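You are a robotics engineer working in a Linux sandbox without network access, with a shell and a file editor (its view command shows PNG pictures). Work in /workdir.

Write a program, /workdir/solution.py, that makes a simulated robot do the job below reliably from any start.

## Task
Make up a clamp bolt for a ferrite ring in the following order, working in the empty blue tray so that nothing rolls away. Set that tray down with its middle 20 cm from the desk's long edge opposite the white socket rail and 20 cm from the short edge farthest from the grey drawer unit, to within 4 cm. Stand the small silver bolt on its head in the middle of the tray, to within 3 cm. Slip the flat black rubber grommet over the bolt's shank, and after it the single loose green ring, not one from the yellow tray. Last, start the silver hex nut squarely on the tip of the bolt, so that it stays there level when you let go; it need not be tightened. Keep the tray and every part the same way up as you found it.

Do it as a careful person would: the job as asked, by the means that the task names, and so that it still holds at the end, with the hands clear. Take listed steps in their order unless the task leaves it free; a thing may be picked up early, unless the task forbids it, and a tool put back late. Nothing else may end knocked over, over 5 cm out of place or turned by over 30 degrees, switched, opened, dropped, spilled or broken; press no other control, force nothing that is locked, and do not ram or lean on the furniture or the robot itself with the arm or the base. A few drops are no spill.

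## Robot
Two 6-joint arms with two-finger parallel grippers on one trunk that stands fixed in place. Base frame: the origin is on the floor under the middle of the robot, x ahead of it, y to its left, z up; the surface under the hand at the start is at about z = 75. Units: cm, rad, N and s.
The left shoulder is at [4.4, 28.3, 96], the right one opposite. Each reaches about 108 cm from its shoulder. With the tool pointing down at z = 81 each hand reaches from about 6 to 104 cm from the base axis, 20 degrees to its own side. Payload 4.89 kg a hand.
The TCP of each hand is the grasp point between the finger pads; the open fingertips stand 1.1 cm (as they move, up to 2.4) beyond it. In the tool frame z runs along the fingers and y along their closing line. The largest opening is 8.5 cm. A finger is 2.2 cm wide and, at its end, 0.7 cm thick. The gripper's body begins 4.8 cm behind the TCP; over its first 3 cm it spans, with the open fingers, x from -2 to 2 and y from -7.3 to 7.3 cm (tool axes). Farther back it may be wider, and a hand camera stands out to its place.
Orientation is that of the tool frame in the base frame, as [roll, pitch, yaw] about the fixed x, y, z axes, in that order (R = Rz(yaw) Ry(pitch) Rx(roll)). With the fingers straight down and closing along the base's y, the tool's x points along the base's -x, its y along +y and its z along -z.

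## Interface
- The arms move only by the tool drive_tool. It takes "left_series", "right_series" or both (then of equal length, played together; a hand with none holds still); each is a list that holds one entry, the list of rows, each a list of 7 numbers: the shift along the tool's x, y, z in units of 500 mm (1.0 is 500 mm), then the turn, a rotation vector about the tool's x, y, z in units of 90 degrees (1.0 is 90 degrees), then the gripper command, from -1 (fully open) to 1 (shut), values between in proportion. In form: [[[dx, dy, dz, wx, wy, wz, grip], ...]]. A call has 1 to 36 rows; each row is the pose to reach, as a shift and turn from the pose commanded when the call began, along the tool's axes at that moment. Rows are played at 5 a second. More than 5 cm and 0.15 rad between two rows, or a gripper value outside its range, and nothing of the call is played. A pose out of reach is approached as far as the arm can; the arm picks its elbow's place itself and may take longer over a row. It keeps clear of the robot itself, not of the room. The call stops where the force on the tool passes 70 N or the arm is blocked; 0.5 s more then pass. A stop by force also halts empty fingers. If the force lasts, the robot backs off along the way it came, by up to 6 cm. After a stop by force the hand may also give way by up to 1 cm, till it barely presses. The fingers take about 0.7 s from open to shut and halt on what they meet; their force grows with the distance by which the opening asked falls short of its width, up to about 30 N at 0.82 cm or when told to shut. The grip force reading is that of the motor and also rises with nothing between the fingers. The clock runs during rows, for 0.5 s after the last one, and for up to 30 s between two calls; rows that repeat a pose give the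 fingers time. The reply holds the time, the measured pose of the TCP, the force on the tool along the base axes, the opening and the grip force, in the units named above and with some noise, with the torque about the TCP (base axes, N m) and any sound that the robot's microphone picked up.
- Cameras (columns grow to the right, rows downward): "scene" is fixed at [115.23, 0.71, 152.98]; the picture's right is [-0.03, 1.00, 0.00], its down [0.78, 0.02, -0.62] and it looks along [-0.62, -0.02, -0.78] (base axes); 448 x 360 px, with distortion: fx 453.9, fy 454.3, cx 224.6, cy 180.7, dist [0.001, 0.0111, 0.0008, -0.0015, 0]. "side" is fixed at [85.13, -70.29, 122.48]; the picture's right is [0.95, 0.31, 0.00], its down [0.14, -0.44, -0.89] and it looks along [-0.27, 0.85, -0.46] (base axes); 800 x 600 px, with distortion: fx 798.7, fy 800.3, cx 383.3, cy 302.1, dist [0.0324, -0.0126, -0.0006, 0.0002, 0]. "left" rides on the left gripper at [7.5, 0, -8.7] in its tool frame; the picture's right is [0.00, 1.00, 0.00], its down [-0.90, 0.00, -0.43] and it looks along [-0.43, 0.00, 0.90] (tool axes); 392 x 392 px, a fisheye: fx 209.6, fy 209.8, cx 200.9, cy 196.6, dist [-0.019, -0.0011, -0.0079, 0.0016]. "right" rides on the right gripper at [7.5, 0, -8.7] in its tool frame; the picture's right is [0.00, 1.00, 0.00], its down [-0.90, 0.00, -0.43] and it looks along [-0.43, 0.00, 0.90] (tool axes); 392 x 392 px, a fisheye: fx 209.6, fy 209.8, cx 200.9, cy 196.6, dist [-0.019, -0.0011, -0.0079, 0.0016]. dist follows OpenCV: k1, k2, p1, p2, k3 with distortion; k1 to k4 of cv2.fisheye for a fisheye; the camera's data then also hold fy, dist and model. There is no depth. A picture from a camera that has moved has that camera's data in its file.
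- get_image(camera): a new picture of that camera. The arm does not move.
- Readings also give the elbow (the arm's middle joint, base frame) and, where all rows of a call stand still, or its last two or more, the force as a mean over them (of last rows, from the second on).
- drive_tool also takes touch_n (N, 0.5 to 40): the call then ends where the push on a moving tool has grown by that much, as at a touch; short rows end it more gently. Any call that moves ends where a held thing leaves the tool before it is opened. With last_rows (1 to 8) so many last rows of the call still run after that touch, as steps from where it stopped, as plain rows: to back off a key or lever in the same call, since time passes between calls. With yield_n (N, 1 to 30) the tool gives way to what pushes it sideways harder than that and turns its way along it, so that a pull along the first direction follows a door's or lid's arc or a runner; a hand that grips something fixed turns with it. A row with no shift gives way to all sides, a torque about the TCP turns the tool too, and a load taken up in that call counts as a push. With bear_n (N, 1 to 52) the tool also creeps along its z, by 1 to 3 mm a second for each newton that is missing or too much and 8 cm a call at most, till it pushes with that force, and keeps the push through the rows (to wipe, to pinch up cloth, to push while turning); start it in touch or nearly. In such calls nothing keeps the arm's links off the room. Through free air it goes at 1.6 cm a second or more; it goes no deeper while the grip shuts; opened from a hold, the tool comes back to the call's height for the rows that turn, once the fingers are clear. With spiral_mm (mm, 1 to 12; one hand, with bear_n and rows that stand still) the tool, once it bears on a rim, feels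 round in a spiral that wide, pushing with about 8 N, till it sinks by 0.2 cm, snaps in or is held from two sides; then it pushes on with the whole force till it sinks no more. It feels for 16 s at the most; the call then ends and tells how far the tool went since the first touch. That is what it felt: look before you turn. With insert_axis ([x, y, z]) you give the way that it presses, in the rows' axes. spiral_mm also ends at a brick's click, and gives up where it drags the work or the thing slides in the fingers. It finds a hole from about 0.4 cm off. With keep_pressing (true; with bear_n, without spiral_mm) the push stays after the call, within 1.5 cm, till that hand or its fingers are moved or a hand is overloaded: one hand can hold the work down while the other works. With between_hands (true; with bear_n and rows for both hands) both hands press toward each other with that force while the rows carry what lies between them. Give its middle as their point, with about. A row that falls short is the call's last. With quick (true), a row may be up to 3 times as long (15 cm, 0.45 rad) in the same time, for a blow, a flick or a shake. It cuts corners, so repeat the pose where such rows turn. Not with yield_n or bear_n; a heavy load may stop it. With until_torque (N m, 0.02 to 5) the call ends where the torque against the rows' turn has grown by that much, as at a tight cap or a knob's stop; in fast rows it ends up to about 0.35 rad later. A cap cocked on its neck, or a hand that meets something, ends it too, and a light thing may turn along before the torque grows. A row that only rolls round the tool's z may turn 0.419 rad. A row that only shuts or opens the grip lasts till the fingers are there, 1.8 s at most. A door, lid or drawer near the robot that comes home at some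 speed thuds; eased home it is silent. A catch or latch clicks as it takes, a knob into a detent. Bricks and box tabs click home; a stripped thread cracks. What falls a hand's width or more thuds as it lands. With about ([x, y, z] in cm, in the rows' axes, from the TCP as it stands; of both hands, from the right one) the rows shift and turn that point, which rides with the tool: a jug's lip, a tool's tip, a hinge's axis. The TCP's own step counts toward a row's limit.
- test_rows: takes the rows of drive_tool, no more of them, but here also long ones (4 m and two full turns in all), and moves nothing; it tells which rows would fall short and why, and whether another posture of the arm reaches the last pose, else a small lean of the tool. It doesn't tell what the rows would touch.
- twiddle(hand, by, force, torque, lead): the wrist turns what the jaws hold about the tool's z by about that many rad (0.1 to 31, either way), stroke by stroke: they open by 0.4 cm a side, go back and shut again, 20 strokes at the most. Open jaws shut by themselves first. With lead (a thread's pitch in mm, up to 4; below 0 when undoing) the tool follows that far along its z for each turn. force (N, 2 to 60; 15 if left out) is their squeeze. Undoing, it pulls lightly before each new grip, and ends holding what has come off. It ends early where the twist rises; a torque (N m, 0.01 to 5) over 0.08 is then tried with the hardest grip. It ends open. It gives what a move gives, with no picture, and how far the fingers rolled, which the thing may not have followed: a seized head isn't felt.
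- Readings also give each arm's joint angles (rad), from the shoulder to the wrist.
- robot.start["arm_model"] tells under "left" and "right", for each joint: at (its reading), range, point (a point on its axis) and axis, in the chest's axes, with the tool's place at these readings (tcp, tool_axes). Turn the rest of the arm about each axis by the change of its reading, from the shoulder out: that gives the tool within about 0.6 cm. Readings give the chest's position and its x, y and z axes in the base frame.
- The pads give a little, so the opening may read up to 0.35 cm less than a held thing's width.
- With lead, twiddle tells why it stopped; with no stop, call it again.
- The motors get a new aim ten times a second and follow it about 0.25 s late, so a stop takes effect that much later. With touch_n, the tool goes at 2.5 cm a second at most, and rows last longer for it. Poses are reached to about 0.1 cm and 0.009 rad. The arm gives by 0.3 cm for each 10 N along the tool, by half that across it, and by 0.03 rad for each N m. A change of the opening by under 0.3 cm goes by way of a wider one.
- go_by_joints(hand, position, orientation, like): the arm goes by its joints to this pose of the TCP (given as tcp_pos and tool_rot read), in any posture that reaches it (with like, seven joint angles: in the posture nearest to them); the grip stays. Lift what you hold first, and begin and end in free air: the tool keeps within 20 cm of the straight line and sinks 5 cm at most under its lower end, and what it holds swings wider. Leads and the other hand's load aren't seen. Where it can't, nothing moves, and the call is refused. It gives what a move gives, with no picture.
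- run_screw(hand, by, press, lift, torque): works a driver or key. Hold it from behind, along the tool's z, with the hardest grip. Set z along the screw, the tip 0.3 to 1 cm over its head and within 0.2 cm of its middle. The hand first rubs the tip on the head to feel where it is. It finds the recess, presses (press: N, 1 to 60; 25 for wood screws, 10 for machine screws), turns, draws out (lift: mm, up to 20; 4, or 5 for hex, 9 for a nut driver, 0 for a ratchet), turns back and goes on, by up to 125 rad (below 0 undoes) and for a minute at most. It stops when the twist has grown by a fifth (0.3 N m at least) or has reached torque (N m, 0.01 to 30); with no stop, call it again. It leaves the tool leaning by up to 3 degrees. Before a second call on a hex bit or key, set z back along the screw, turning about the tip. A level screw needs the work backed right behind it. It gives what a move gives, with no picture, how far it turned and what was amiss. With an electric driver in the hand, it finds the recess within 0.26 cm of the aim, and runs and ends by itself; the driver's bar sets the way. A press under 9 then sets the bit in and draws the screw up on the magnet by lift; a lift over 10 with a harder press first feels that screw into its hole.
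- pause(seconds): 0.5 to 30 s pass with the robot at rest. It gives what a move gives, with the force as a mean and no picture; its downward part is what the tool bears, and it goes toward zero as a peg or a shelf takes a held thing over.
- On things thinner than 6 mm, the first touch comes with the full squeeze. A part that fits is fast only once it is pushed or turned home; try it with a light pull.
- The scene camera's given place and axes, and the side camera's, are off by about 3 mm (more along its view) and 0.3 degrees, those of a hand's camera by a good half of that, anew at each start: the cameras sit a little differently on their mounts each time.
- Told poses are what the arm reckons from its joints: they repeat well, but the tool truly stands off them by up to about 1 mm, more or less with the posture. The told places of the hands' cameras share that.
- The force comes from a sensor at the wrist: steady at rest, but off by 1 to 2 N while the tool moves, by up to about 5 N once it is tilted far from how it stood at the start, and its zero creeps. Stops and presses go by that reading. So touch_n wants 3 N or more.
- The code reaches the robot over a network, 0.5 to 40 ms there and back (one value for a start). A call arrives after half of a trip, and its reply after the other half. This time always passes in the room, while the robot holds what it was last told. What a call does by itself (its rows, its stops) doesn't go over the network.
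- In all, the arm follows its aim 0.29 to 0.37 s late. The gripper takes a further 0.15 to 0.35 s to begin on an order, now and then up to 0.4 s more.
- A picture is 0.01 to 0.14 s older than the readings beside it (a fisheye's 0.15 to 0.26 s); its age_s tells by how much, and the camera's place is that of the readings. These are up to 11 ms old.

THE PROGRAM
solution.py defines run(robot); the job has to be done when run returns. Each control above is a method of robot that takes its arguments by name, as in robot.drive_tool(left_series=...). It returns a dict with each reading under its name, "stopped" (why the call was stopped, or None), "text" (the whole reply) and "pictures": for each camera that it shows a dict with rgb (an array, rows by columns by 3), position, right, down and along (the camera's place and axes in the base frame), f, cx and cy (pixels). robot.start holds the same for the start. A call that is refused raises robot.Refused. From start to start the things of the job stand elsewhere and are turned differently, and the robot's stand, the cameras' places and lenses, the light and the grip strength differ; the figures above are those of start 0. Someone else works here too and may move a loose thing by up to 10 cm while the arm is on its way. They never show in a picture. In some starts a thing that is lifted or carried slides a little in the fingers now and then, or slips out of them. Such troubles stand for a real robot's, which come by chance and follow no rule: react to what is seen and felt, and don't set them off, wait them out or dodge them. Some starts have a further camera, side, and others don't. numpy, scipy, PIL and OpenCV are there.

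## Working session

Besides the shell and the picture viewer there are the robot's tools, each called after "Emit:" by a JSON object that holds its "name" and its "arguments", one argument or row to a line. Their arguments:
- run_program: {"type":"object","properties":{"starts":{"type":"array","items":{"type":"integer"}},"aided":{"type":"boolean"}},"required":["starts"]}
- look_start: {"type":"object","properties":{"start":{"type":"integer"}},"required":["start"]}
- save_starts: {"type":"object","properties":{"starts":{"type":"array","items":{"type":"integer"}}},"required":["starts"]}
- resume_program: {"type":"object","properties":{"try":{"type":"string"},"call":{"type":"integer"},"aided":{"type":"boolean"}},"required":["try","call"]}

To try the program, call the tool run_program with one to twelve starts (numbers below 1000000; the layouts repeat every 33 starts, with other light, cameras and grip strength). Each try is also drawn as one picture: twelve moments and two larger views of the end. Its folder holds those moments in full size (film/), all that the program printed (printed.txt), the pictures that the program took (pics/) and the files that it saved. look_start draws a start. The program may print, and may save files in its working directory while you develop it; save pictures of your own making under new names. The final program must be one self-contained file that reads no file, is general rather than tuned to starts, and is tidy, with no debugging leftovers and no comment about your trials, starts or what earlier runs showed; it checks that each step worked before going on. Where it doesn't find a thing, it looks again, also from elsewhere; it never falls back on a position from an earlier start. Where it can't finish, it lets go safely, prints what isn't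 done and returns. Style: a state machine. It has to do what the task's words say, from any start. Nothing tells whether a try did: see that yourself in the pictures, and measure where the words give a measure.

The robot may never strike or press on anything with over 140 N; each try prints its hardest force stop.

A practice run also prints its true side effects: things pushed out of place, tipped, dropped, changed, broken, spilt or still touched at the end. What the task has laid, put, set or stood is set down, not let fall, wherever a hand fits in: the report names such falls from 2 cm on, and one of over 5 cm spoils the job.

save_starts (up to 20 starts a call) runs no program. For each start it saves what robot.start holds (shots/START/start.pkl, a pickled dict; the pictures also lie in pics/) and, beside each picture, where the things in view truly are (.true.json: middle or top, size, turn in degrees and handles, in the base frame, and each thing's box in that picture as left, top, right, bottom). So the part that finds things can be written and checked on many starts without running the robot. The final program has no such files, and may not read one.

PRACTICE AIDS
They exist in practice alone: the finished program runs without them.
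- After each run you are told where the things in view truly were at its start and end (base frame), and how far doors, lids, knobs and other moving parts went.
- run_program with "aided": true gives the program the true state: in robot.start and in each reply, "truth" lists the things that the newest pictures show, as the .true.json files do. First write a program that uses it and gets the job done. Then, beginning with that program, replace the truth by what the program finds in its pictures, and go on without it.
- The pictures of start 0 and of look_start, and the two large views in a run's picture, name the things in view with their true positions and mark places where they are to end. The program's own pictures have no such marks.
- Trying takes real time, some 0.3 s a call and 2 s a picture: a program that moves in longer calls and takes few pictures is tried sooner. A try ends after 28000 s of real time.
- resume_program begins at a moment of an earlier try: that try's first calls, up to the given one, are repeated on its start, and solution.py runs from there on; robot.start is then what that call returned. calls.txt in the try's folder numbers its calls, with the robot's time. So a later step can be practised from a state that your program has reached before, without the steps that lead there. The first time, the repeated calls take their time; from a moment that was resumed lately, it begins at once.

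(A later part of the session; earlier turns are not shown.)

```bash
cd /workdir && cat src/g_job.py
```

```text
HEADINGS = np.radians(np.arange(0, 360, 10))
TILTS = np.array([0.0, -0.1, 0.1, -0.2, 0.2, -0.3, 0.3, -0.4, 0.4, -0.5, 0.5, -0.6, -0.7, -0.8, -0.9])


@dataclass(frozen=True)
class Grip:
    """A way to take hold of a thing."""

    arm: Arm
    heading: float
    width: float
    tilt: float = 0.0
    along: float = 0.0  # how far the fingers stand off the thing's middle, along the heading
    turns: tuple = (0.0,)  # the hand grips once at each of these turns from the heading

    @property
    def opening(self):
        return max(self.width, 1.0) + 1.2

    def pose(self, xy, z, opening, turn=0.0):
        return Pose.gripping(xy + self.along * unit(self.heading), z, self.heading + turn, self.tilt, opening)

    def poses(self, part):
        poses = [self.pose(part.xy, part.z, self.opening, turn) for turn in self.turns]
        return [*poses, poses[0].shifted(z=6)]

    def room(self, xy, obstacles):
        """The gap between the fingers and the nearest obstacle."""
        lean, gap = TRAY_HEIGHT * np.tan(self.tilt), np.inf
        for turn in np.unique(np.linspace(min(self.turns), max(self.turns), 7)):
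            along, across = (turned(obstacles - xy, -self.heading - turn) - [self.along, 0]).T
            past = np.maximum(along - max(-lean, 0), -along - max(lean, 0)) - FINGER_HALF
            aside = np.maximum(np.abs(across) - self.opening / 2 - FINGER_THICK, self.width / 2 - np.abs(across))
            gap = np.hypot(np.maximum(past, 0), np.maximum(aside, 0)).min(initial=gap)
        return gap

    def hindrance(self, xy, obstacles):
        """How much obstacles are in the way of the fingers and of the camera."""
        along, across = turned(obstacles - xy, -self.heading).T
        hidden = np.any((along > -2.2) & (along < 0) & (np.abs(across) < 0.8))
        room = self.room(xy, obstacles)
        return 2 * max(1.2 - room, 0) ** 2 + 3 * (room < 0.12) + hidden


def ways_to_grip(part):
    """The headings at which a part can be gripped, each with the width that the pads meet."""
    width = GRIPS[part.kind][0]
    if part.kind == "fallen bolt":
        return [(part.yaw + k * np.pi / 2, 2.05 if k % 2 else width) for k in range(4)]
    if part.kind == "nut":  # flats first; a nut that is gripped askew turns itself square
        return [(part.yaw + (k + 0.5) * np.pi / 3, width) for k in range(6)]
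    return [(heading, width) for heading in HEADINGS]


def tray_walls(tray):
    steps = np.linspace(-1, 1, 41)
    return tray.place((TRAY_HALF - TRAY_SKIN / 2) * [p for s in steps for p in ((s, -1), (s, 1), (-1, s), (1, s))])


def without_tray(view, tray):
    return view.without(np.vstack([at(tray_walls(tray), DESK_Z + rise) for rise in (0, TRAY_HEIGHT)]))


@dataclass(frozen=True)
class Hold:
    """Something in the fingers."""

    kind: str
    offset: np.ndarray  # the middle of its foot, in the tool frame
    turn: float = 0.0  # its yaw from the hand's heading


class State(Enum):
    FIND_DESK = auto()
    SURVEY = auto()
    SET_TRAY = auto()
    STAND_BOLT = auto()
    ADD_GROMMET = auto()
    ADD_RING = auto()
    START_NUT = auto()
    TAKE_OFF_NUT = auto()
    INSPECT = auto()
    LET_GO = auto()
    DONE = auto()
    GIVE_UP = auto()


MIDDLE = [(0.0, 0.0)]
ASIDE = [(way * x, 0.0) for way in (-1, 1) for x in (3.7, 3.9, 4.1, 4.3)]  # places in the tray beside the stack
BUILD = [State.STAND_BOLT, State.ADD_GROMMET, State.ADD_RING, State.START_NUT, State.DONE]


class Job:
    """The state machine. Each state's method returns the next state; a Setback leads to LET_GO."""

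    TRIES = 10

    def __init__(self, robot):
        self.arms = [Arm(robot, "right"), Arm(robot, "left")]
        self.arm = None  # the one at work
        self.tries = Counter()
        self.corner = None
        self.tray = None  # while it stands at its goal
        self.tray_leads = []
        self.spots = []
        self.whereabouts = {}  # where each kind of part was last seen or left
        self.dead_ends = {kind: [] for kind in SEATS}  # where each was looked for in vain
        self.stack = []
        self.fitter = None  # the arm that builds the stack
        self.axis = None  # the bolt's place
        self.hold = None
        self.misses = []  # poses in which something didn't work
        self.mishaps = []  # places where something may have been dropped or knocked over

    def run(self):
        handlers = {
            State.FIND_DESK: self.find_desk,
            State.SURVEY: self.survey,
            State.SET_TRAY: self.set_tray,
            State.STAND_BOLT: self.stand_bolt,
            State.ADD_GROMMET: lambda: self.mount("grommet"),
            State.ADD_RING: lambda: self.mount("ring"),
            State.START_NUT: lambda: self.mount("nut"),
            State.TAKE_OFF_NUT: self.take_off_nut,
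            State.INSPECT: self.inspect,
            State.LET_GO: self.let_go,
        }
        state = State.FIND_DESK
        while state in handlers:
            self.tries[state] += 1
            if self.tries[state] > self.TRIES * (5 if state in (State.INSPECT, State.LET_GO) else 1):
                print(f"Giving up at {state.name}.")
                state = State.GIVE_UP
                break
            try:
                state = handlers[state]()
            except Setback as setback:
                print(f"{state.name}: {setback}")
                state = State.LET_GO
        self.finish(state)

    # Places

    def on_desk(self, xy):
        local = self.corner.local(xy)
        return np.all((local > 0) & (local < DESK_SIZE), -1)

    def in_tray(self, xy, inset=0.3):
        return np.all(np.abs(self.tray.local(xy)) < TRAY_HALF - inset, -1)

    def level(self, xy):
        return TRAY_FLOOR if self.tray and self.in_tray(xy, 0.0) else DESK_Z

    def within_reach(self, xy):
        return min(apart(xy, arm.base[:2]) for arm in self.arms) < 108

    def fixtures(self):
        """The outlines of the tray and of the stack."""
        return np.vstack([tray_walls(self.tray), *(part.corners[:, :2] for part in self.stack)])

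    def use(self, arm):
        if arm is not self.arm:
            for other in [self.arm] if self.arm else self.arms:
                if other is not arm:
                    other.park()
            self.arm = arm

    def easiest(self, options, needed=True):
        """Of options (cost, arm, poses, result), the result of the cheapest whose poses are all within reach.
        What hasn't worked from one side is rather tried from another."""
        best, choice = np.inf, None
        for cost, arm, poses, result in options:
            cost += 0.1 * (arm is not self.arm)
            if cost < best:
                heading, xy = poses[0].heading, poses[0].pos[:2]
                cost += max(arm.strain(p) for p in poses) + 0.02 * abs(wrap(heading - arm.pose.heading))
                cost += 0.25 * sum(apart(xy, m.pos[:2]) < 5 and abs(wrap(heading - m.heading)) < 0.6 for m in self.misses)
                if cost < best:
                    best, choice = cost, result
        if needed and choice is None:
            raise Setback("no hand can get at it")
        return choice

    # Looking

    def look_at(self, xy, distance, slants, headings=HEADINGS):
        """A picture in which this place is at one of these slants from the way that the fingers point."""
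        def options():
            for tilt, slant, heading, arm in product(TILTS, slants, headings, self.arms):
                ray = np.array([-np.sin(slant), 0, np.cos(slant)])
                pose = Pose.putting(arm.camera + distance * ray, at(xy, DESK_Z), heading, tilt)
                ray = pose.axes @ ray  # the hand draws back along it if it would be too low
                pose = replace(pose, pos=pose.pos + ray / ray[2] * max(CLEAR_Z - pose.pos[2], 0))
                yield abs(tilt) + 0.7 * max(tilt, 0) + 0.3 * (slant < 0), arm, [pose], (arm, pose)

        arm, pose = self.easiest(options())
        self.use(arm)
        arm.travel(pose)
        return arm.look()

    def look_closely(self, xy):
        """A picture that shows a place a little from the side, and not from behind the tray's wall or the stack."""
        near = [point - xy for point in self.fixtures() if apart(point, xy) < 2.5]
        if near:
            return self.look_at(xy, 17, [0.35], np.arctan2(*np.mean(near, 0)[::-1]) + np.linspace(-0.5, 0.5, 5))
        return self.look_at(xy, 17, [0.35, -0.27])

    def uncluttered(self, view, z, loose=None):
        """A view of loose parts on this level, with the tray or the stack painted over."""
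        if z == DESK_Z:
            return without_tray(view, self.tray)
        return view.without(np.vstack([part.corners for part in self.stack]), loose) if self.stack else view

    def spots_in(self, view):
        """The spots in a view, and the obstacles on the desk."""
        if not self.tray:
            return find_spots(view, self.on_desk)
        outside, obstacles = find_spots(self.uncluttered(view, DESK_Z), self.on_desk)
        inside, _ = find_spots(self.uncluttered(view, TRAY_FLOOR), self.in_tray)
        spots = [s for s in outside if not self.in_tray(s.xy)] + [replace(s, colour=None) for s in inside]
        return spots, obstacles[~self.in_tray(obstacles, -2.5)]  # the tray's shadow is no obstacle

    def scan(self, shift=0.0):
        """Look over all of the desk that is within reach."""
        self.spots, self.tray_leads = [], []
        for row, across in enumerate(np.arange(12.0, DESK_SIZE[0], 20) + shift):
            for along in (np.arange(12.0, DESK_SIZE[1], 21) + shift)[::-1 if row % 2 else 1]:
                xy = self.corner.place([across, along])
                if self.within_reach(xy):
                    view = self.look_at(xy, 28, [0.15])
                    self.spots += self.spots_in(view)[0]
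                    self.tray_leads += [(area, frame.xy) for area, frame, _ in blue_patches(view)
                                        if 20 < area < 200 and self.on_desk(frame.xy)]

    def leads(self, kinds, least):
        """Places to look for a part: where it was last, and then the clearest spots of its colour."""
        tried = [self.whereabouts[kind] for kind in kinds if kind in self.whereabouts]
        yield from tried
        for _ in range(7):
            spots = [s for s in self.spots if s.colour in (COLOURS[kinds[0]], None) and self.within_reach(s.xy)
                     and all(apart(s.xy, xy) > 1.2 for xy in tried)]
            scores = [(s.weight / 100 + sum(sorted(t.weight for t in spots if apart(s.xy, t.xy) < 1.3)[-2:]) / 2)
                      * 0.7 ** sum(apart(s.xy, xy) < 1.5 for xy in self.dead_ends[kinds[0]]) for s in spots]
            if max(scores, default=0.0) < least:
                return
            tried.append(spots[np.argmax(scores)].xy)
            yield tried[-1]

    def locate(self, *kinds):
        """A loose part of one of these kinds and the obstacles around it, from a close look."""
        for least, shift in ((0.55, 0.0), (0.3, 9.0), (0.05, None)):
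            for xy in self.leads(kinds, least):
                view = self.look_closely(xy)
                spots, obstacles = self.spots_in(view)
                self.spots = [s for s in self.spots if apart(s.xy, xy) > 2.5]
                self.spots += [replace(s, weight=1.5 * s.weight) for s in spots if apart(s.xy, xy) < 13]
                seed = min((s.xy for s in spots if apart(s.xy, xy) < 2.0), key=lambda p: apart(p, xy), default=xy)
                z = self.level(seed)
                upset = z == TRAY_FLOOR or any(apart(seed, place) < 15 for place in self.mishaps)
                rivals = ["spacer", *list(SEATS)[len(self.stack):]] if z == DESK_Z else []
                likely = {*(kinds if upset else kinds[:1]), *rivals}
                part = identify(self.uncluttered(view, z, Part(kinds[0], seed, z)), seed, z, likely)
                if part and part.kind in kinds and all(apart(part.xy, fitted.xy) > 0.7 for fitted in self.stack):
                    self.whereabouts[part.kind] = part.xy
                    distances = np.linalg.norm(obstacles - part.xy, axis=1)
                    size = np.linalg.norm(part.corners[:, :2] - part.xy, axis=1).max()
                    obstacles = obstacles[(distances > size + 1.2) & (distances < 9) & (z == DESK_Z)]
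                    return part, np.vstack([obstacles, self.fixtures()])
                self.misses.append(self.arm.pose)
                self.dead_ends[kinds[0]].append(xy)
            if shift is not None:
                self.scan(shift)
        raise Setback(f"the {kinds[0]} is nowhere to be seen")

    def locate_tray(self):
        for shift in (9.0, None):
            for _, xy in sorted(self.tray_leads, key=lambda lead: -lead[0])[:3]:
                for _ in range(2):
                    view = self.look_at(xy, 25, [0.1])
                    tray, patches = find_tray(view), blue_patches(view)
                    if tray:
                        self.tray_leads = [(np.inf, tray.xy)]
                        return tray, view
                    self.misses.append(self.arm.pose)
                    xy = patches[0][1].xy if patches else xy
            if shift is not None:
                self.scan(shift)
        raise Setback("the tray is nowhere to be seen")

    def measure(self, part):
        """Where a loose part, or the bolt of the stack, stands now, by a new picture from where the hand is."""
        view = self.arm.look()
        if self.stack and part is self.stack[0]:
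            parts = self.stack
        else:
            view, parts = self.uncluttered(view, part.z, part), [part]
        found = refine(view, search(view, parts, 0.7))[0]
        if found.match < (0.4 if colour_suits(view, found) else 0.7):
            raise Setback(f"the {part.kind} is no longer where it was")
        return found

    def opposite_views(self, xy, headings):
        """Two pictures of a place from opposite sides, so that the camera's error cancels."""
        place, arm = at(xy, DESK_Z + 5.2), self.fitter
        heading = self.easiest((0, arm, [Pose(place, h), Pose(place, h + np.pi)], h) for h in headings)
        self.use(arm)
        arm.travel(Pose(place, heading))
        first = arm.look()
        arm.move(Pose(place, heading + np.pi))
        return first, arm.look()

    def find_stack(self, view):
        """The stack as it stands now. It is looked for where it was, and then at each spot in the tray."""
        arm, ahead = self.fitter, np.cos(2 * HEADINGS) > 0.7
        others = [s.xy for s in find_spots(view, self.in_tray)[0] if apart(s.xy, self.axis) > 1.0]
        places = [self.axis, *sorted(others, key=lambda xy: apart(xy, self.axis))[:3]]
        for headings, xy in product((HEADINGS[ahead], HEADINGS[ahead] + np.pi / 2), places):
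            stack, parallax = read_stack(self.opposite_views(xy, headings), xy, 0.8 if arm.bias.any() else 1.3)
            if 0 < len(stack) < 3:
                arm.bias = arm.bias + (0.5 if arm.bias.any() else 1.0) * at(parallax / 2, 0) @ arm.axes
            if stack:
                return stack
        return []

    # Handling

    def any_grip(self, part, obstacles):
        """The easiest grip on a part, with upright fingers if they reach that far."""
        stances = [(tilt, 0.0) for tilt in TILTS] + [(0.0, way * d) for way in (-1, 1) for d in (0.35, 0.6, 0.85)]
        ways, fixtures = ways_to_grip(part), self.fixtures()
        if part.kind != "fallen bolt" and self.in_tray(part.xy, -2.0) and not self.in_tray(part.xy, 2.0):
            ways += [(self.tray.yaw + k * np.pi / 2, GRIPS[part.kind][0]) for k in range(4)]  # along a wall
        grips = (Grip(arm, heading, width, tilt, along)
                 for (tilt, along), (heading, width), arm in product(stances, ways, self.arms))
        return self.easiest(
            (0.7 * (g.tilt != 0) + abs(g.tilt) + max(g.tilt, 0) + 1.5 * g.along**2 + 0.3 * g.width
             + g.hindrance(part.xy, obstacles), g.arm, g.poses(part), g)
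            for g in grips if g.room(part.xy, fixtures) > 0.1)

    def centring_grip(self, part, obstacles):
        """Upright grips of the fitter from different sides, which leave a part right between the fingers.
        None where they are out of reach or have no room."""
        grips = (Grip(self.fitter, heading, width, turns=tuple(way * np.radians(GRIP_TURNS[part.kind])))
                 for (heading, width), way in product(ways_to_grip(part), (1, -1)))
        return self.easiest(((g.hindrance(part.xy, obstacles), g.arm, g.poses(part), g) for g in grips
                             if g.room(part.xy, obstacles) > 0.2 and g.arm.can_roll(g.poses(part))), needed=False)

    def raising_grip(self, bolt):
        """The slanting grip on the shank of a bolt that lies in the tray, or None if there is no room for it."""
        grips = (Grip(arm, bolt.yaw, GRIPS["bolt"][0], RAISING_TILTS[0], 0.3) for arm in self.arms)
        return self.easiest(((0, g.arm, g.poses(bolt), g) for g in grips
                             if bolt.z == TRAY_FLOOR and g.room(bolt.xy, self.fixtures()) > 0.8), needed=False)

    def pick(self, part, grip, height=None):
        """Grip a part where it stands, with the fingertips this high above its foot. Returns its place."""
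        arm, height = grip.arm, height or GRIPS[part.kind][1]
        self.use(arm)
        arm.travel(grip.pose(part.xy, part.z + HOVER, grip.opening), grip.opening + 2.5)
        xy = self.measure(part).xy
        pose = grip.pose(xy, part.z, grip.opening)
        arm.asked = grip.opening
        arm.move(pose.shifted(z=2.6))
        ground = arm.lower(pose.pos[2])
        if ground is None or ground > 0.3:
            raise Setback(f"the fingers did not get down beside the {part.kind}")
        for turn in grip.turns:
            if arm.load:
                arm.release(grip.opening - grip.width)
            pose = grip.pose(xy, part.z + ground + height, grip.width, turn)
            arm.move(pose.shifted(z=0.3))
            arm.move(pose)
            if not arm.close(grip.width):
                self.whereabouts.pop(part.kind, None)
                raise Setback(f"the fingers closed on {arm.opening:.2f} cm, not on the {part.kind}")
            offset = arm.in_hand(at(xy, part.z + ground)) * [1, 0, 1]
            xy = (arm.tcp + arm.axes @ offset)[:2]
        self.spots = [s for s in self.spots if apart(s.xy, part.xy) > 2.0]
        self.hold = Hold(part.kind, offset, part.yaw - arm.pose.heading)
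        return xy

    def carry(self, xy, heading, tilt):
        """Lift the load just clear of the tray's rim and take it slowly to above a place."""
        arm, hold = self.arm, self.hold
        self.whereabouts[hold.kind] = xy
        pose = Pose.putting(hold.offset, at(xy, DESK_Z + GRIPS[hold.kind][2]), heading, tilt)
        arm.move(arm.pose.shifted(z=max(pose.pos[2] - arm.pose.pos[2], 0.3)), 0.8)
        arm.move(pose, 1.2)

    def lower_load(self, z):
        """Lower the load onto a level. Returns how far above that it came to bear."""
        arm = self.arm
        touch = arm.lower(z - (arm.axes @ self.hold.offset)[2])
        if touch is None:
            raise Setback(f"nothing bears the {self.hold.kind}")
        return touch

    def leave(self):
        self.arm.release()
        self.hold = None
        self.arm.move(self.arm.pose.shifted(z=HOVER), 1.0)

    def put_in_tray(self, places, headings=HEADINGS, tilt=None):
        """Set the load down on the tray's floor, at whichever place leaves most room."""
        arm, hold, obstacles = self.arm, self.hold, self.fixtures()
        tilt = arm.pose.tilt if tilt is None else tilt

        def options():
            for xy, heading in product(self.tray.place(places), headings):
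                pose = Pose.putting(hold.offset, at(xy, TRAY_FLOOR), heading, tilt)
                room = Grip(arm, heading, arm.opening, tilt, -hold.offset[0] * np.cos(tilt)).room(xy, obstacles)
                cost = 2 * max(1.2 - room, 0) ** 2 - np.linalg.norm(obstacles - xy, axis=1).min()
                yield cost, arm, [pose, pose.shifted(z=HOVER)], (xy, heading)

        xy, heading = self.easiest(options())
        self.carry(xy, heading, tilt)
        self.lower_load(TRAY_FLOOR)
        self.leave()
        if hold.kind == "bolt":
            self.stack, self.axis = [Part("bolt", xy, TRAY_FLOOR)], xy

    def centre_bolt(self):
        """Let the fingers centre the bolt, which tells its place more exactly than the camera can."""
        bolt = self.stack[0]
        grip = self.centring_grip(bolt, tray_walls(self.tray))
        if not grip:
            raise Setback("there is no room around the bolt")
        self.axis = self.pick(bolt, grip, 0.2 + SEATS[list(SEATS)[len(self.stack)]])
        self.stack = [replace(part, xy=self.axis) for part in self.stack]
        self.leave()

    # States

    def find_desk(self):
        for xy in ((50, -8), (45, 5), (45, -22), (62, -5), (35, -8)):
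            self.corner = find_corner(self.look_at(xy, 29, [0.15], [0.0]))
            if self.corner:
                return State.SURVEY
        raise Setback("the desk's corner is nowhere to be seen")

    def survey(self):
        self.scan()
        return State.SET_TRAY

    def set_tray(self):
        goal, (width, height, _) = self.corner.place(TRAY_GOAL), GRIPS["tray"]
        goal_view = self.look_at(goal, 24, [0.1])
        tray, view = self.locate_tray()
        obstacles = np.vstack([find_spots(without_tray(v, tray), self.on_desk)[1] for v in (goal_view, view)])
        obstacles = obstacles[np.any(np.abs(tray.local(obstacles)) > TRAY_HALF + 1.5, -1)]

        def grips():
            for tilt, side, along, flip, arm in product(TILTS, range(4), (0, -3, 3), (0, np.pi), self.arms):
                outward, wall = unit(side * np.pi / 2), side * np.pi / 2 + np.pi / 2
                xy = tray.place(outward * (TRAY_HALF - TRAY_SKIN / 2) + along * unit(wall))
                grip = Grip(arm, tray.yaw + wall + flip, width, tilt)
                pose = grip.pose(xy, DESK_Z + height, width)
                cost = abs(tilt) + 0.15 * apart(xy, tray.xy) + 2 * max(1.2 - grip.room(xy, obstacles), 0) ** 2
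                yield cost, arm, [pose, pose.shifted(z=6)], (arm, pose)

        arm, pose = self.easiest(grips())
        offset = (at(tray.xy, DESK_Z) - pose.pos) @ pose.axes

        def places():
            near = obstacles[np.linalg.norm(obstacles - goal, axis=1) < 15]
            for shift, turn in product([(0, 0)] + [r * unit(a) for r in (1.1, 2.2) for a in HEADINGS[::3]], HEADINGS):
                place = Frame(goal + shift, tray.yaw + turn)
                room = np.linalg.norm(np.maximum(np.abs(place.local(near)) - TRAY_HALF, 0), axis=1).min(initial=9)
                there = Pose.putting(offset, at(place.xy, DESK_Z), pose.heading + turn, pose.tilt)
                if room > 0.3:
                    cost = 0.2 * np.hypot(*shift) + 0.2 * max(3.5 - room, 0) ** 2
                    yield cost, arm, [there, there.shifted(z=6)], (place.xy, there.heading)

        xy, heading = self.easiest(places())
        self.use(arm)
        arm.travel(pose.shifted(z=2.5), 2.2)
        if not tray_is_there(arm.look(), tray):
            raise Setback("the tray is no longer where it was")
        if arm.lower(pose.pos[2], 0.0) is not None:
            raise Setback("the fingers did not get down astride the tray's wall")
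        if not arm.close(width):
            raise Setback("the fingers missed the tray's wall")
        self.hold = Hold("tray", offset)
        self.tray_leads = [(np.inf, xy), (200, (tray.xy + xy) / 2), (199, tray.xy)]
        self.carry(xy, heading, pose.tilt)
        self.lower_load(DESK_Z)
        self.leave()
        return State.INSPECT

    def stand_bolt(self):
        """Stand the bolt in the middle of the tray. A fallen one is laid there first, and then raised."""
        bolt, obstacles = self.locate("bolt", "fallen bolt")
        raising = bolt.kind == "fallen bolt" and self.raising_grip(bolt)
        xy = self.pick(bolt, raising or self.any_grip(bolt, obstacles))
        if bolt.kind == "bolt":
            self.put_in_tray(MIDDLE)
        elif raising:
            self.hold = Hold("bolt", self.arm.in_hand(at(xy - unit(bolt.yaw), bolt.z + 0.5)))
            self.put_in_tray(MIDDLE, tilt=RAISING_TILTS[1])
        else:
            laid = replace(bolt, xy=self.tray.xy, z=TRAY_FLOOR)
            self.put_in_tray(MIDDLE, [h for h in HEADINGS if all(
                self.raising_grip(replace(laid, yaw=h + self.hold.turn + error)) for error in (-0.2, 0.2))])
        return State.INSPECT

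    def mount(self, kind):
        """Put a part onto the bolt. One that can't be centred where it lies is brought to a clear place first."""
        part, obstacles = self.locate(kind)
        grip = self.centring_grip(part, obstacles)
        if not grip or apart(part.xy, self.axis) < 3.4:
            self.pick(part, self.any_grip(part, obstacles))
            self.put_in_tray(ASIDE)
            return State.INSPECT
        if kind != "nut":
            self.centre_bolt()
        self.pick(part, grip)
        arm, offset, over_tip = self.arm, self.hold.offset, at(self.axis, TRAY_FLOOR + SEATS["nut"] + 0.35)
        pose = self.easiest((0, arm, [p], p) for p in (Pose.putting(offset, over_tip, heading) for heading in HEADINGS))
        self.carry(self.axis, pose.heading, 0.0)
        arm.settle(pose, offset)
        if not -0.25 < self.lower_load(TRAY_FLOOR + SEATS[kind]) < 0.8 * SHAPES[kind][0].top:
            raise Setback(f"the {kind} did not come down onto its seat")
        self.leave()
        return State.INSPECT

    def take_off_nut(self):
        """Lift off a nut that doesn't sit squarely, for another try."""
        nut, arm = self.stack.pop(), self.fitter
        grips = (Grip(arm, heading, width) for heading, width in ways_to_grip(nut))
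        grip = self.easiest((abs((nut.xy - self.axis) @ unit(g.heading + np.pi / 2)), arm, g.poses(nut), g) for g in grips)
        pose = grip.pose(nut.xy, nut.z + 0.08, grip.width)
        arm.travel(pose.shifted(z=1.0), grip.opening)
        if arm.lower(pose.pos[2], 0.0) is not None or not arm.close(grip.width):
            self.stack.append(nut)
            raise Setback("the fingers missed the nut")
        self.hold = Hold("nut", arm.in_hand(at(nut.xy, nut.z)) * [1, 0, 1])
        self.put_in_tray(ASIDE)
        return State.INSPECT

    def inspect(self):
        """See how far the job has come."""
        self.tray = None
        tray, view = self.locate_tray()
        if apart(self.corner.local(tray.xy), TRAY_GOAL) > 2.7:
            return State.SET_TRAY
        self.tray = tray
        self.fitter = self.fitter or min(self.arms, key=lambda arm: apart(arm.base[:2], tray.xy))
        if not self.stack:
            return State.STAND_BOLT
        before, self.stack = self.stack, self.find_stack(view)
        count = len(self.stack)
        if count == 4:  # the nut hides the bolt, which is where it was last seen unless the ring has moved too
            nut, shift = self.stack[3], self.stack[2].xy - before[:3][-1].xy
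            self.axis = before[0].xy + shift * (np.linalg.norm(shift) > 0.25)
            self.stack[0] = replace(before[0], xy=self.axis)
            return State.DONE if nut.match > 0.5 and apart(nut.xy, self.axis) < 0.2 else State.TAKE_OFF_NUT
        if count:  # the camera overrules the fingers only where the two clearly differ
            shift = self.stack[0].xy - self.axis
            self.axis = self.axis + shift * np.interp(np.linalg.norm(shift), [0.12, 0.2], [0.2, 1.0])
        if count == 1 and apart(self.axis, tray.xy) > 1.2:
            self.stack = []
            self.whereabouts["bolt"] = self.axis
        return BUILD[len(self.stack)]

    def let_go(self):
        """Set down whatever is held, clear of the stack, and take the hand away."""
        arm, hold = self.arm, self.hold
        self.misses.append(arm.pose)
        if arm.tcp[2] < CLEAR_Z - 1:
            self.mishaps.append(arm.tcp[:2])
        if hold and not arm.load:
            self.whereabouts[hold.kind] = arm.tcp[:2]
        elif hold and self.stack and hold.kind in list(SEATS)[1:]:
            self.put_in_tray(ASIDE)
            return State.INSPECT
        elif hold:
            arm.lower(DESK_Z + 2.0)
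        self.leave()
        return State.INSPECT if self.corner else State.FIND_DESK

    def finish(self, state):
        try:
            if self.arm.load:
                self.arm.lower(DESK_Z + 2.0)
                self.leave()
            self.arm.park()
        except Setback as setback:
            print(f"The hand could not be taken away: {setback}")
        if state is not State.DONE:
            print("Not done:", ", ".join(["tray", *SEATS][min(len(self.stack), 3) + 1 if self.tray else 0:]))


def run(robot):
    Job(robot).run()
```

```bash
cd /workdir && cat src/a_head.py src/b_view.py src/c_spots.py src/e_big.py
```

```text
"""Make up a clamp bolt in the blue tray: tray, bolt, grommet, ferrite ring, nut.

Things are found with the hand cameras by fitting their known shapes to the pictures.
Lengths are in cm and angles in rad, in the robot's base frame.
"""
from collections import Counter
from copy import copy
from dataclasses import dataclass, replace
from enum import Enum, auto
from itertools import product

import cv2
import numpy as np
from numpy.lib.stride_tricks import sliding_window_view
from scipy.optimize import least_squares
from scipy.spatial.transform import Rotation

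DESK_Z = 75.0
DESK_SIZE = np.array([80.0, 160.0])
TRAY_GOAL = np.array([20.0, 20.0])  # from the desk's corner away from the rail and the drawers
TRAY_HALF = np.array([7.5, 5.5])
TRAY_HEIGHT = 2.2
TRAY_SKIN = 0.2
TRAY_FLOOR = DESK_Z + TRAY_SKIN

FULL_OPENING = 8.5
FINGER_HALF = 1.1
FINGER_THICK = 1.3  # at the height of the tray's rim
HOVER = 3.4  # this far above the ground the fingers clear the tray's rim and the stack
CLEAR_Z = DESK_Z + 8.0  # with the TCP this high the open fingers clear the equipment within reach
RAISING_TILTS = -0.95, 0.5  # of the hand, as it takes up a fallen bolt and as it stands it on its head


@dataclass(frozen=True)
class Prism:
    """An upright piece of a part: round, six-sided, or a box that spans a stretch along the part's yaw."""

    sides: int
    radius: float  # half its width
    hole: float
    foot: float
    top: float
    span: tuple = (0.0, 0.0)

    def corners(self, yaw):
        around = 1.16 * self.radius * unit(yaw + np.arange(12) * np.pi / 6).T
        if self.sides == 4:
            around = turned(list(product(self.span, (-self.radius, self.radius))), yaw)
        return np.vstack([at(around, self.foot), at(around, self.top)])

    def outside(self, xy, yaw):
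        """How far these points are outside its wall."""
        if self.sides == 0:
            return np.hypot(xy[..., 0], xy[..., 1]) - self.radius
        if self.sides == 4:
            along, across = (xy @ np.float32(unit(yaw + a)) for a in (0, np.pi / 2))
            return np.maximum(np.maximum(self.span[0] - along, along - self.span[1]), np.abs(across) - self.radius)
        return np.max([np.abs(xy @ np.float32(unit(yaw + (k + 0.5) * np.pi / 3))) for k in range(3)], 0) - self.radius


SHAPES = {
    "bolt": (Prism(6, 0.5, 0.0, 0.0, 0.4), Prism(0, 0.3, 0.0, 0.4, 2.0)),
    "grommet": (Prism(0, 0.8, 0.41, 0.0, 0.5),),
    "ring": (Prism(0, 1.13, 0.73, 0.0, 1.0),),
    "nut": (Prism(6, 0.5, 0.26, 0.0, 0.5),),
    "spacer": (Prism(6, 0.4, 0.18, 0.0, 1.0),),
    "fallen bolt": (Prism(4, 0.52, 0.0, 0.25, 0.75, (-1.0, -0.6)), Prism(4, 0.33, 0.0, 0.75, 0.98, (-0.95, -0.55)),
                    Prism(4, 0.29, 0.0, 0.25, 0.5, (-0.6, 1.0)), Prism(4, 0.15, 0.0, 0.5, 0.66, (-0.6, 1.0))),
}
COLOURS = {"bolt": "silver", "grommet": "black", "ring": "green", "nut": "silver", "fallen bolt": "silver"}
LEAST_MATCH = {"bolt": 0.63, "grommet": 0.45, "ring": 0.45, "nut": 0.63, "spacer": 0.45, "fallen bolt": 0.7}
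# How each is handled: (width between the pads, height of the fingertips above its foot, height of carrying).
GRIPS = {
    "tray": (0.2, 0.8, 3.0),
    "bolt": (0.58, 0.6, 3.3),
    "grommet": (1.56, 0.12, 2.7),
    "ring": (2.35, 0.3, 3.0),
    "nut": (1.02, 0.12, 2.7),
    "fallen bolt": (1.08, 0.08, 2.9),
}
# The turns of the hand, in degrees, at which a part is gripped one after the other to centre it.
GRIP_TURNS = {"bolt": (0, 90), "grommet": (0, 90, 0), "ring": (0,), "nut": (0, 60, 120)}
# The finished stack from the bottom up, with the height of each foot above the tray's floor.
SEATS = {"bolt": 0.0, "grommet": 0.4, "ring": 0.9, "nut": 2.0}
LEAST_GAIN = 0.18  # a part is on the stack if it explains this share of what the stack without it leaves unexplained


class Setback(Exception):
    """A step did not work."""


def wrap(angle, period=2 * np.pi):
    return (angle + period / 2) % period - period / 2


def unit(angle):
    return np.array([np.cos(angle), np.sin(angle)])


def turned(xy, angle):
    c, s = unit(angle)
    return np.asarray(xy) @ np.array([[c, s], [-s, c]])


def at(xy, z):
    xy = np.asarray(xy, float)
    return np.concatenate([xy, np.full(xy.shape[:-1] + (1,), z)], -1)


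def apart(a, b):
    return float(np.linalg.norm(np.subtract(a, b)))


def fingertip(opening):
    """How far the fingers reach beyond the TCP."""
    return np.interp(opening, [2.3, 3.5, 5.0, FULL_OPENING], [2.42, 2.32, 2.11, 1.1])


def light(rgb):
    return (np.float32(rgb) / 255) ** 1.4


class View:
    """One picture of a hand camera, with the pose and the opening of that hand."""

    def __init__(self, picture, tcp, axes, opening, bias=(0.0, 0.0, 0.0)):
        self.rgb = np.ascontiguousarray(picture["rgb"], np.uint8)
        self.eye = np.array(picture["position"], float) - axes @ bias
        u, _, vt = np.linalg.svd(np.array([picture[k] for k in ("right", "down", "along")], float))
        self.frame = u @ vt
        self.focal = np.array([picture["f"], picture.get("fy", picture["f"])])
        self.centre = np.array([picture["cx"], picture["cy"]])
        self.lens = np.append(np.array(picture.get("dist", np.zeros(4)))[3::-1], 1.0)
        self.tcp, self.axes, self.opening = tcp, axes, opening
        self.painted = np.zeros(self.rgb.shape[:2], np.uint8)

    def cover(self, points):
        return cv2.fillConvexPoly(np.zeros_like(self.painted), cv2.convexHull(np.int32(self.project(points).round())), 1)

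    def without(self, points, spared=None):
        """This view with the thing that spans these points painted over, except where a part is in front of it."""
        view = copy(self)
        view.painted = cv2.dilate(self.cover(points), np.ones((5, 5), np.uint8))
        if spared:
            view.painted &= 1 - self.cover(spared.corners)
        surroundings = cv2.medianBlur(cv2.inpaint(self.rgb, view.painted, 3, cv2.INPAINT_TELEA), 61)
        view.rgb = np.where(view.painted[..., None], surroundings, self.rgb)
        return view

    def hues(self):
        """This view without its light and shade."""
        view = copy(self)
        view.rgb = np.uint8(np.clip(self.rgb - self.rgb.mean(-1, keepdims=True) + 128, 0, 255))
        return view

    def palette(self, point):
        """Weights for colours that discount the hues in which the ground around a point varies, as wood does."""
        crop = cv2.getRectSubPix(self.rgb, (71, 71), tuple(self.project(point).tolist()))
        usual = grain = (light(crop) - light(cv2.medianBlur(crop, 51))).reshape(-1, 3)
        for _ in range(4):
            spread, hues = np.linalg.eigh(np.cov(usual.T) + 2e-5 * np.eye(3))
            usual = grain[((grain @ hues) ** 2 / spread).sum(1) < 9]
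        return np.float32(hues * np.sqrt((spread[0] + 2e-4) / (spread + 2e-4))).T

    def project(self, points):
        q = (points - self.eye) @ self.frame.T
        r = np.hypot(q[..., 0], q[..., 1]) + 1e-9
        angle = np.minimum(np.arctan2(r, q[..., 2]), 1.5)
        return q[..., :2] * (angle * np.polyval(self.lens, angle**2) / r)[..., None] * self.focal + self.centre

    def rays(self, pixels):
        m = (pixels - self.centre) / self.focal
        r = np.hypot(m[..., 0], m[..., 1]) + 1e-9
        angle = r
        for _ in range(5):
            angle = r / np.polyval(self.lens, angle**2)
        return np.concatenate([m * (np.sin(angle) / r)[..., None], np.cos(angle)[..., None]], -1) @ self.frame

    def ground(self, pixels, z):
        """Where the rays of these pixels meet the level z."""
        rays = self.rays(pixels)
        return self.eye[:2] + rays[..., :2] / rays[..., 2:] * (z - self.eye[2])

    def shows(self, points):
        """Whether these points are in the picture and not behind the gripper."""
        uv = self.project(points)
        size = np.array(self.rgb.shape[1::-1])
        inside = np.all((uv > 1) & (uv < size - 2), -1)
        inside &= np.linalg.norm(uv - self.centre, axis=-1) < 0.54 * size[0]
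        eye, d = (self.eye - self.tcp) @ self.axes, (points - self.eye) @ self.axes
        per_x = d[..., 1:] / np.maximum(-d[..., :1], 1e-6)
        front, back, body = (eye[1:] + per_x * (eye[0] - x) for x in (FINGER_HALF, -FINGER_HALF, 2.0))
        past_tips = (front[..., 1] > fingertip(self.opening) + 0.5) | (d[..., 0] >= 0)
        between = (np.abs(back[..., 0]) < self.opening / 2) & (body[..., 1] > -3.3)
        return inside & (past_tips | between)

    def from_above(self, low, high, z, cell):
        """The level z between two corners, as an image indexed by [x, y]: (colours, seen, places)."""
        xy = np.stack(np.meshgrid(*(np.arange(a, b, cell) for a, b in zip(low, high)), indexing="ij"), -1)
        uv = self.project(at(xy, z)).astype(np.float32)
        return cv2.remap(self.rgb, uv, None, cv2.INTER_LINEAR), self.shows(at(xy, z)), xy


def blur(image, sigma):
    return cv2.GaussianBlur(np.asarray(image, np.float32), (0, 0), sigma)


@dataclass(frozen=True)
class Spot:
    """Something small that stands out in one picture."""

    xy: np.ndarray
    colour: str  # None if it can't be told
    weight: float  # 1 for a clear spot with nothing around it


def find_spots(view, region):
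    """The spots that a picture shows in a region, and all places there that are not plain ground."""
    cell, span = 0.15, 1.1 * (view.eye[2] - DESK_Z) + 4
    rgb, seen, xy = view.from_above(view.eye[:2] - span, view.eye[:2] + span, DESK_Z + 0.4, cell)
    seen &= region(xy)
    desk = seen & (np.linalg.norm(xy - view.eye[:2], axis=-1) < span)
    if desk.sum() < 2000:
        return [], np.zeros((0, 2))
    nearby = (blur(rgb * seen[..., None], 8) + 1e-3 * np.median(rgb[desk], 0)) / (blur(seen, 8)[..., None] + 1e-3)
    rgb[~seen] = nearby[~seen]
    colour, ground = blur(rgb, 0.8) + 20, np.float32(cv2.medianBlur(rgb, 31)) + 20
    contrast = np.log(colour / ground)
    usual = contrast[desk]
    for _ in range(3):
        whiten = np.linalg.inv(np.linalg.cholesky(np.cov(usual.T) + 2e-5 * np.eye(3))).T
        usual = usual[((usual @ whiten) ** 2).sum(-1) < 12]
    odd = np.float32(((contrast @ whiten) ** 2).sum(-1) * seen)
    energy = np.sqrt(blur(odd, 0.25 / cell))
    r = np.hypot(*np.mgrid[-22:23, -22:23]) * cell
    collar = np.float32((r > 2.0) & (r < 3.3))
    seen = cv2.erode(np.uint8(seen), np.ones((7, 7), np.uint8)) > 0
    crowding = cv2.filter2D(np.float32(seen & (energy > 4)), -1, collar) / (cv2.filter2D(np.float32(seen), -1, collar) + 1)
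    spots = []
    for i, j in np.argwhere((energy == cv2.dilate(energy, np.uint8(r < 2.0))) & (energy > 3.5) & desk & seen):
        near = np.linalg.norm(xy - xy[i, j], axis=-1) < 2.0
        share = np.maximum(odd[near] - 0.3 * energy[i, j] ** 2, 0)
        share /= share.sum()
        red, green, blue = tint = share @ colour[near]
        if green > 1.06 * max(red, blue):
            name = "green"
        elif tint.mean() < 0.62 * ground[i, j].mean():
            name = "black"
        else:
            name = "silver" if max(red / blue, blue / red) < 1.1 * ground[i, j, 0] / ground[i, j, 2] else "other"
        middle = np.round(share @ np.argwhere(near)).astype(int)
        weight = min((energy[i, j] - 3) / 7, 1) * np.exp(-crowding[tuple(middle)] / 0.3)
        spots.append(Spot(share @ xy[near], name, float(weight)))
    return spots, xy[desk & seen & (energy > 6)]


@dataclass(frozen=True)
class Frame:
    """A place and a turn on the desk: the desk's near corner, or the tray's middle."""

    xy: np.ndarray
    yaw: float

    def local(self, xy):
        return turned(xy - self.xy, -self.yaw)

    def place(self, local):
        return self.xy + turned(local, self.yaw)


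def find_corner(view):
    """The desk's corner that points at the robot, with the desk in its first quadrant."""
    cell, edge = 0.4, 70
    rgb, seen, xy = view.from_above(view.eye[:2] - 50, view.eye[:2] + 50, DESK_Z, cell)
    red, green, _ = np.moveaxis(blur(rgb, 1.0) + 20, -1, 0)
    wood = np.where(seen, np.clip((red - green) / (red + green), -0.05, 0.15), np.nan).astype(np.float32)
    best = 0.0, None
    for yaw in np.radians(np.arange(-90, 0, 1.0)):
        grid = Frame(view.eye[:2], yaw).place(xy - view.eye[:2])
        index = np.float32((grid - xy[0, 0]) / cell)
        upright = cv2.remap(wood, index[..., 1], index[..., 0], cv2.INTER_LINEAR, borderValue=np.nan)
        steps = [np.nan_to_num(np.roll(upright, -2, axis) - np.roll(upright, 2, axis)) for axis in (0, 1)]
        steps = np.tanh(np.array(steps) / 0.05)
        score = np.minimum(cv2.blur(steps[0], (edge, 3), anchor=(0, 1)), cv2.blur(steps[1], (3, edge), anchor=(1, 0)))
        if score.max() > best[0]:
            best = score.max(), Frame(grid.reshape(-1, 2)[score.argmax()], yaw)
    if best[0] < 0.45:
        return None
    local = best[1].local(xy)
    quadrants = [seen & np.all(np.abs(local - middle) < 6, -1) for middle in ((8, 8), (8, -8), (-8, 8), (-8, -8))]
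    desk, *floor = [np.median(wood[q]) for q in quadrants if q.any()]
    return best[1] if len(floor) >= 2 and desk > max(floor) + 0.03 else None


def blue_footprint(view):
    """What looks blue both at the level of the tray's rim and at that of its foot: (blue, seen, places)."""
    blue = seen = True
    for z in (DESK_Z, DESK_Z + TRAY_HEIGHT):
        rgb, shown, xy = view.from_above(view.eye[:2] - 32, view.eye[:2] + 32, z, 0.1)
        red, green, b = np.moveaxis(np.float32(rgb) + 8, -1, 0)
        mask = np.uint8(shown & (b > 1.25 * red) & (b > 1.1 * green))
        outlines = cv2.findContours(mask, cv2.RETR_EXTERNAL, cv2.CHAIN_APPROX_SIMPLE)[0]
        filled = cv2.drawContours(mask, outlines, -1, 1, cv2.FILLED) > 0  # glare and shade inside have no hue
        blue, seen = blue & filled, seen & shown
    return blue, seen, xy


def tray_is_there(view, tray):
    blue, seen, xy = blue_footprint(view)
    beyond = (np.abs(tray.local(xy)) - TRAY_HALF).max(-1)
    inside, outside = seen & (beyond < -0.7), seen & (beyond > 0.7) & (beyond < 2.5)
    return (inside & ~blue).sum() <= 0.25 * inside.sum() and (outside & blue).sum() <= 0.1 * outside.sum()


def blue_patches(view):
    """Broad blue things as (area, Frame, size), the largest first."""
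    blue, _, xy = blue_footprint(view)
    disc = cv2.getStructuringElement(cv2.MORPH_ELLIPSE, (21, 21))
    blue = cv2.morphologyEx(np.uint8(blue), cv2.MORPH_CLOSE, np.ones((5, 5), np.uint8))
    blue, patches = cv2.morphologyEx(blue, cv2.MORPH_OPEN, disc), []
    for outline in cv2.findContours(blue, cv2.RETR_EXTERNAL, cv2.CHAIN_APPROX_NONE)[0]:
        middle, size, angle = cv2.minAreaRect(np.float32(xy[outline[:, 0, 1], outline[:, 0, 0]]))
        frame = Frame(np.array(middle), np.radians(angle + 90 * (size[0] < size[1])))
        patches.append((cv2.contourArea(outline) / 100, frame, np.sort(size)[::-1]))
    return sorted(patches, key=lambda p: -p[0])


def find_tray(view):
    for area, frame, size in blue_patches(view):
        if np.all(np.abs(size - 2 * TRAY_HALF) < 0.8) and area > 0.8 * size.prod():
            return frame
    return None
```

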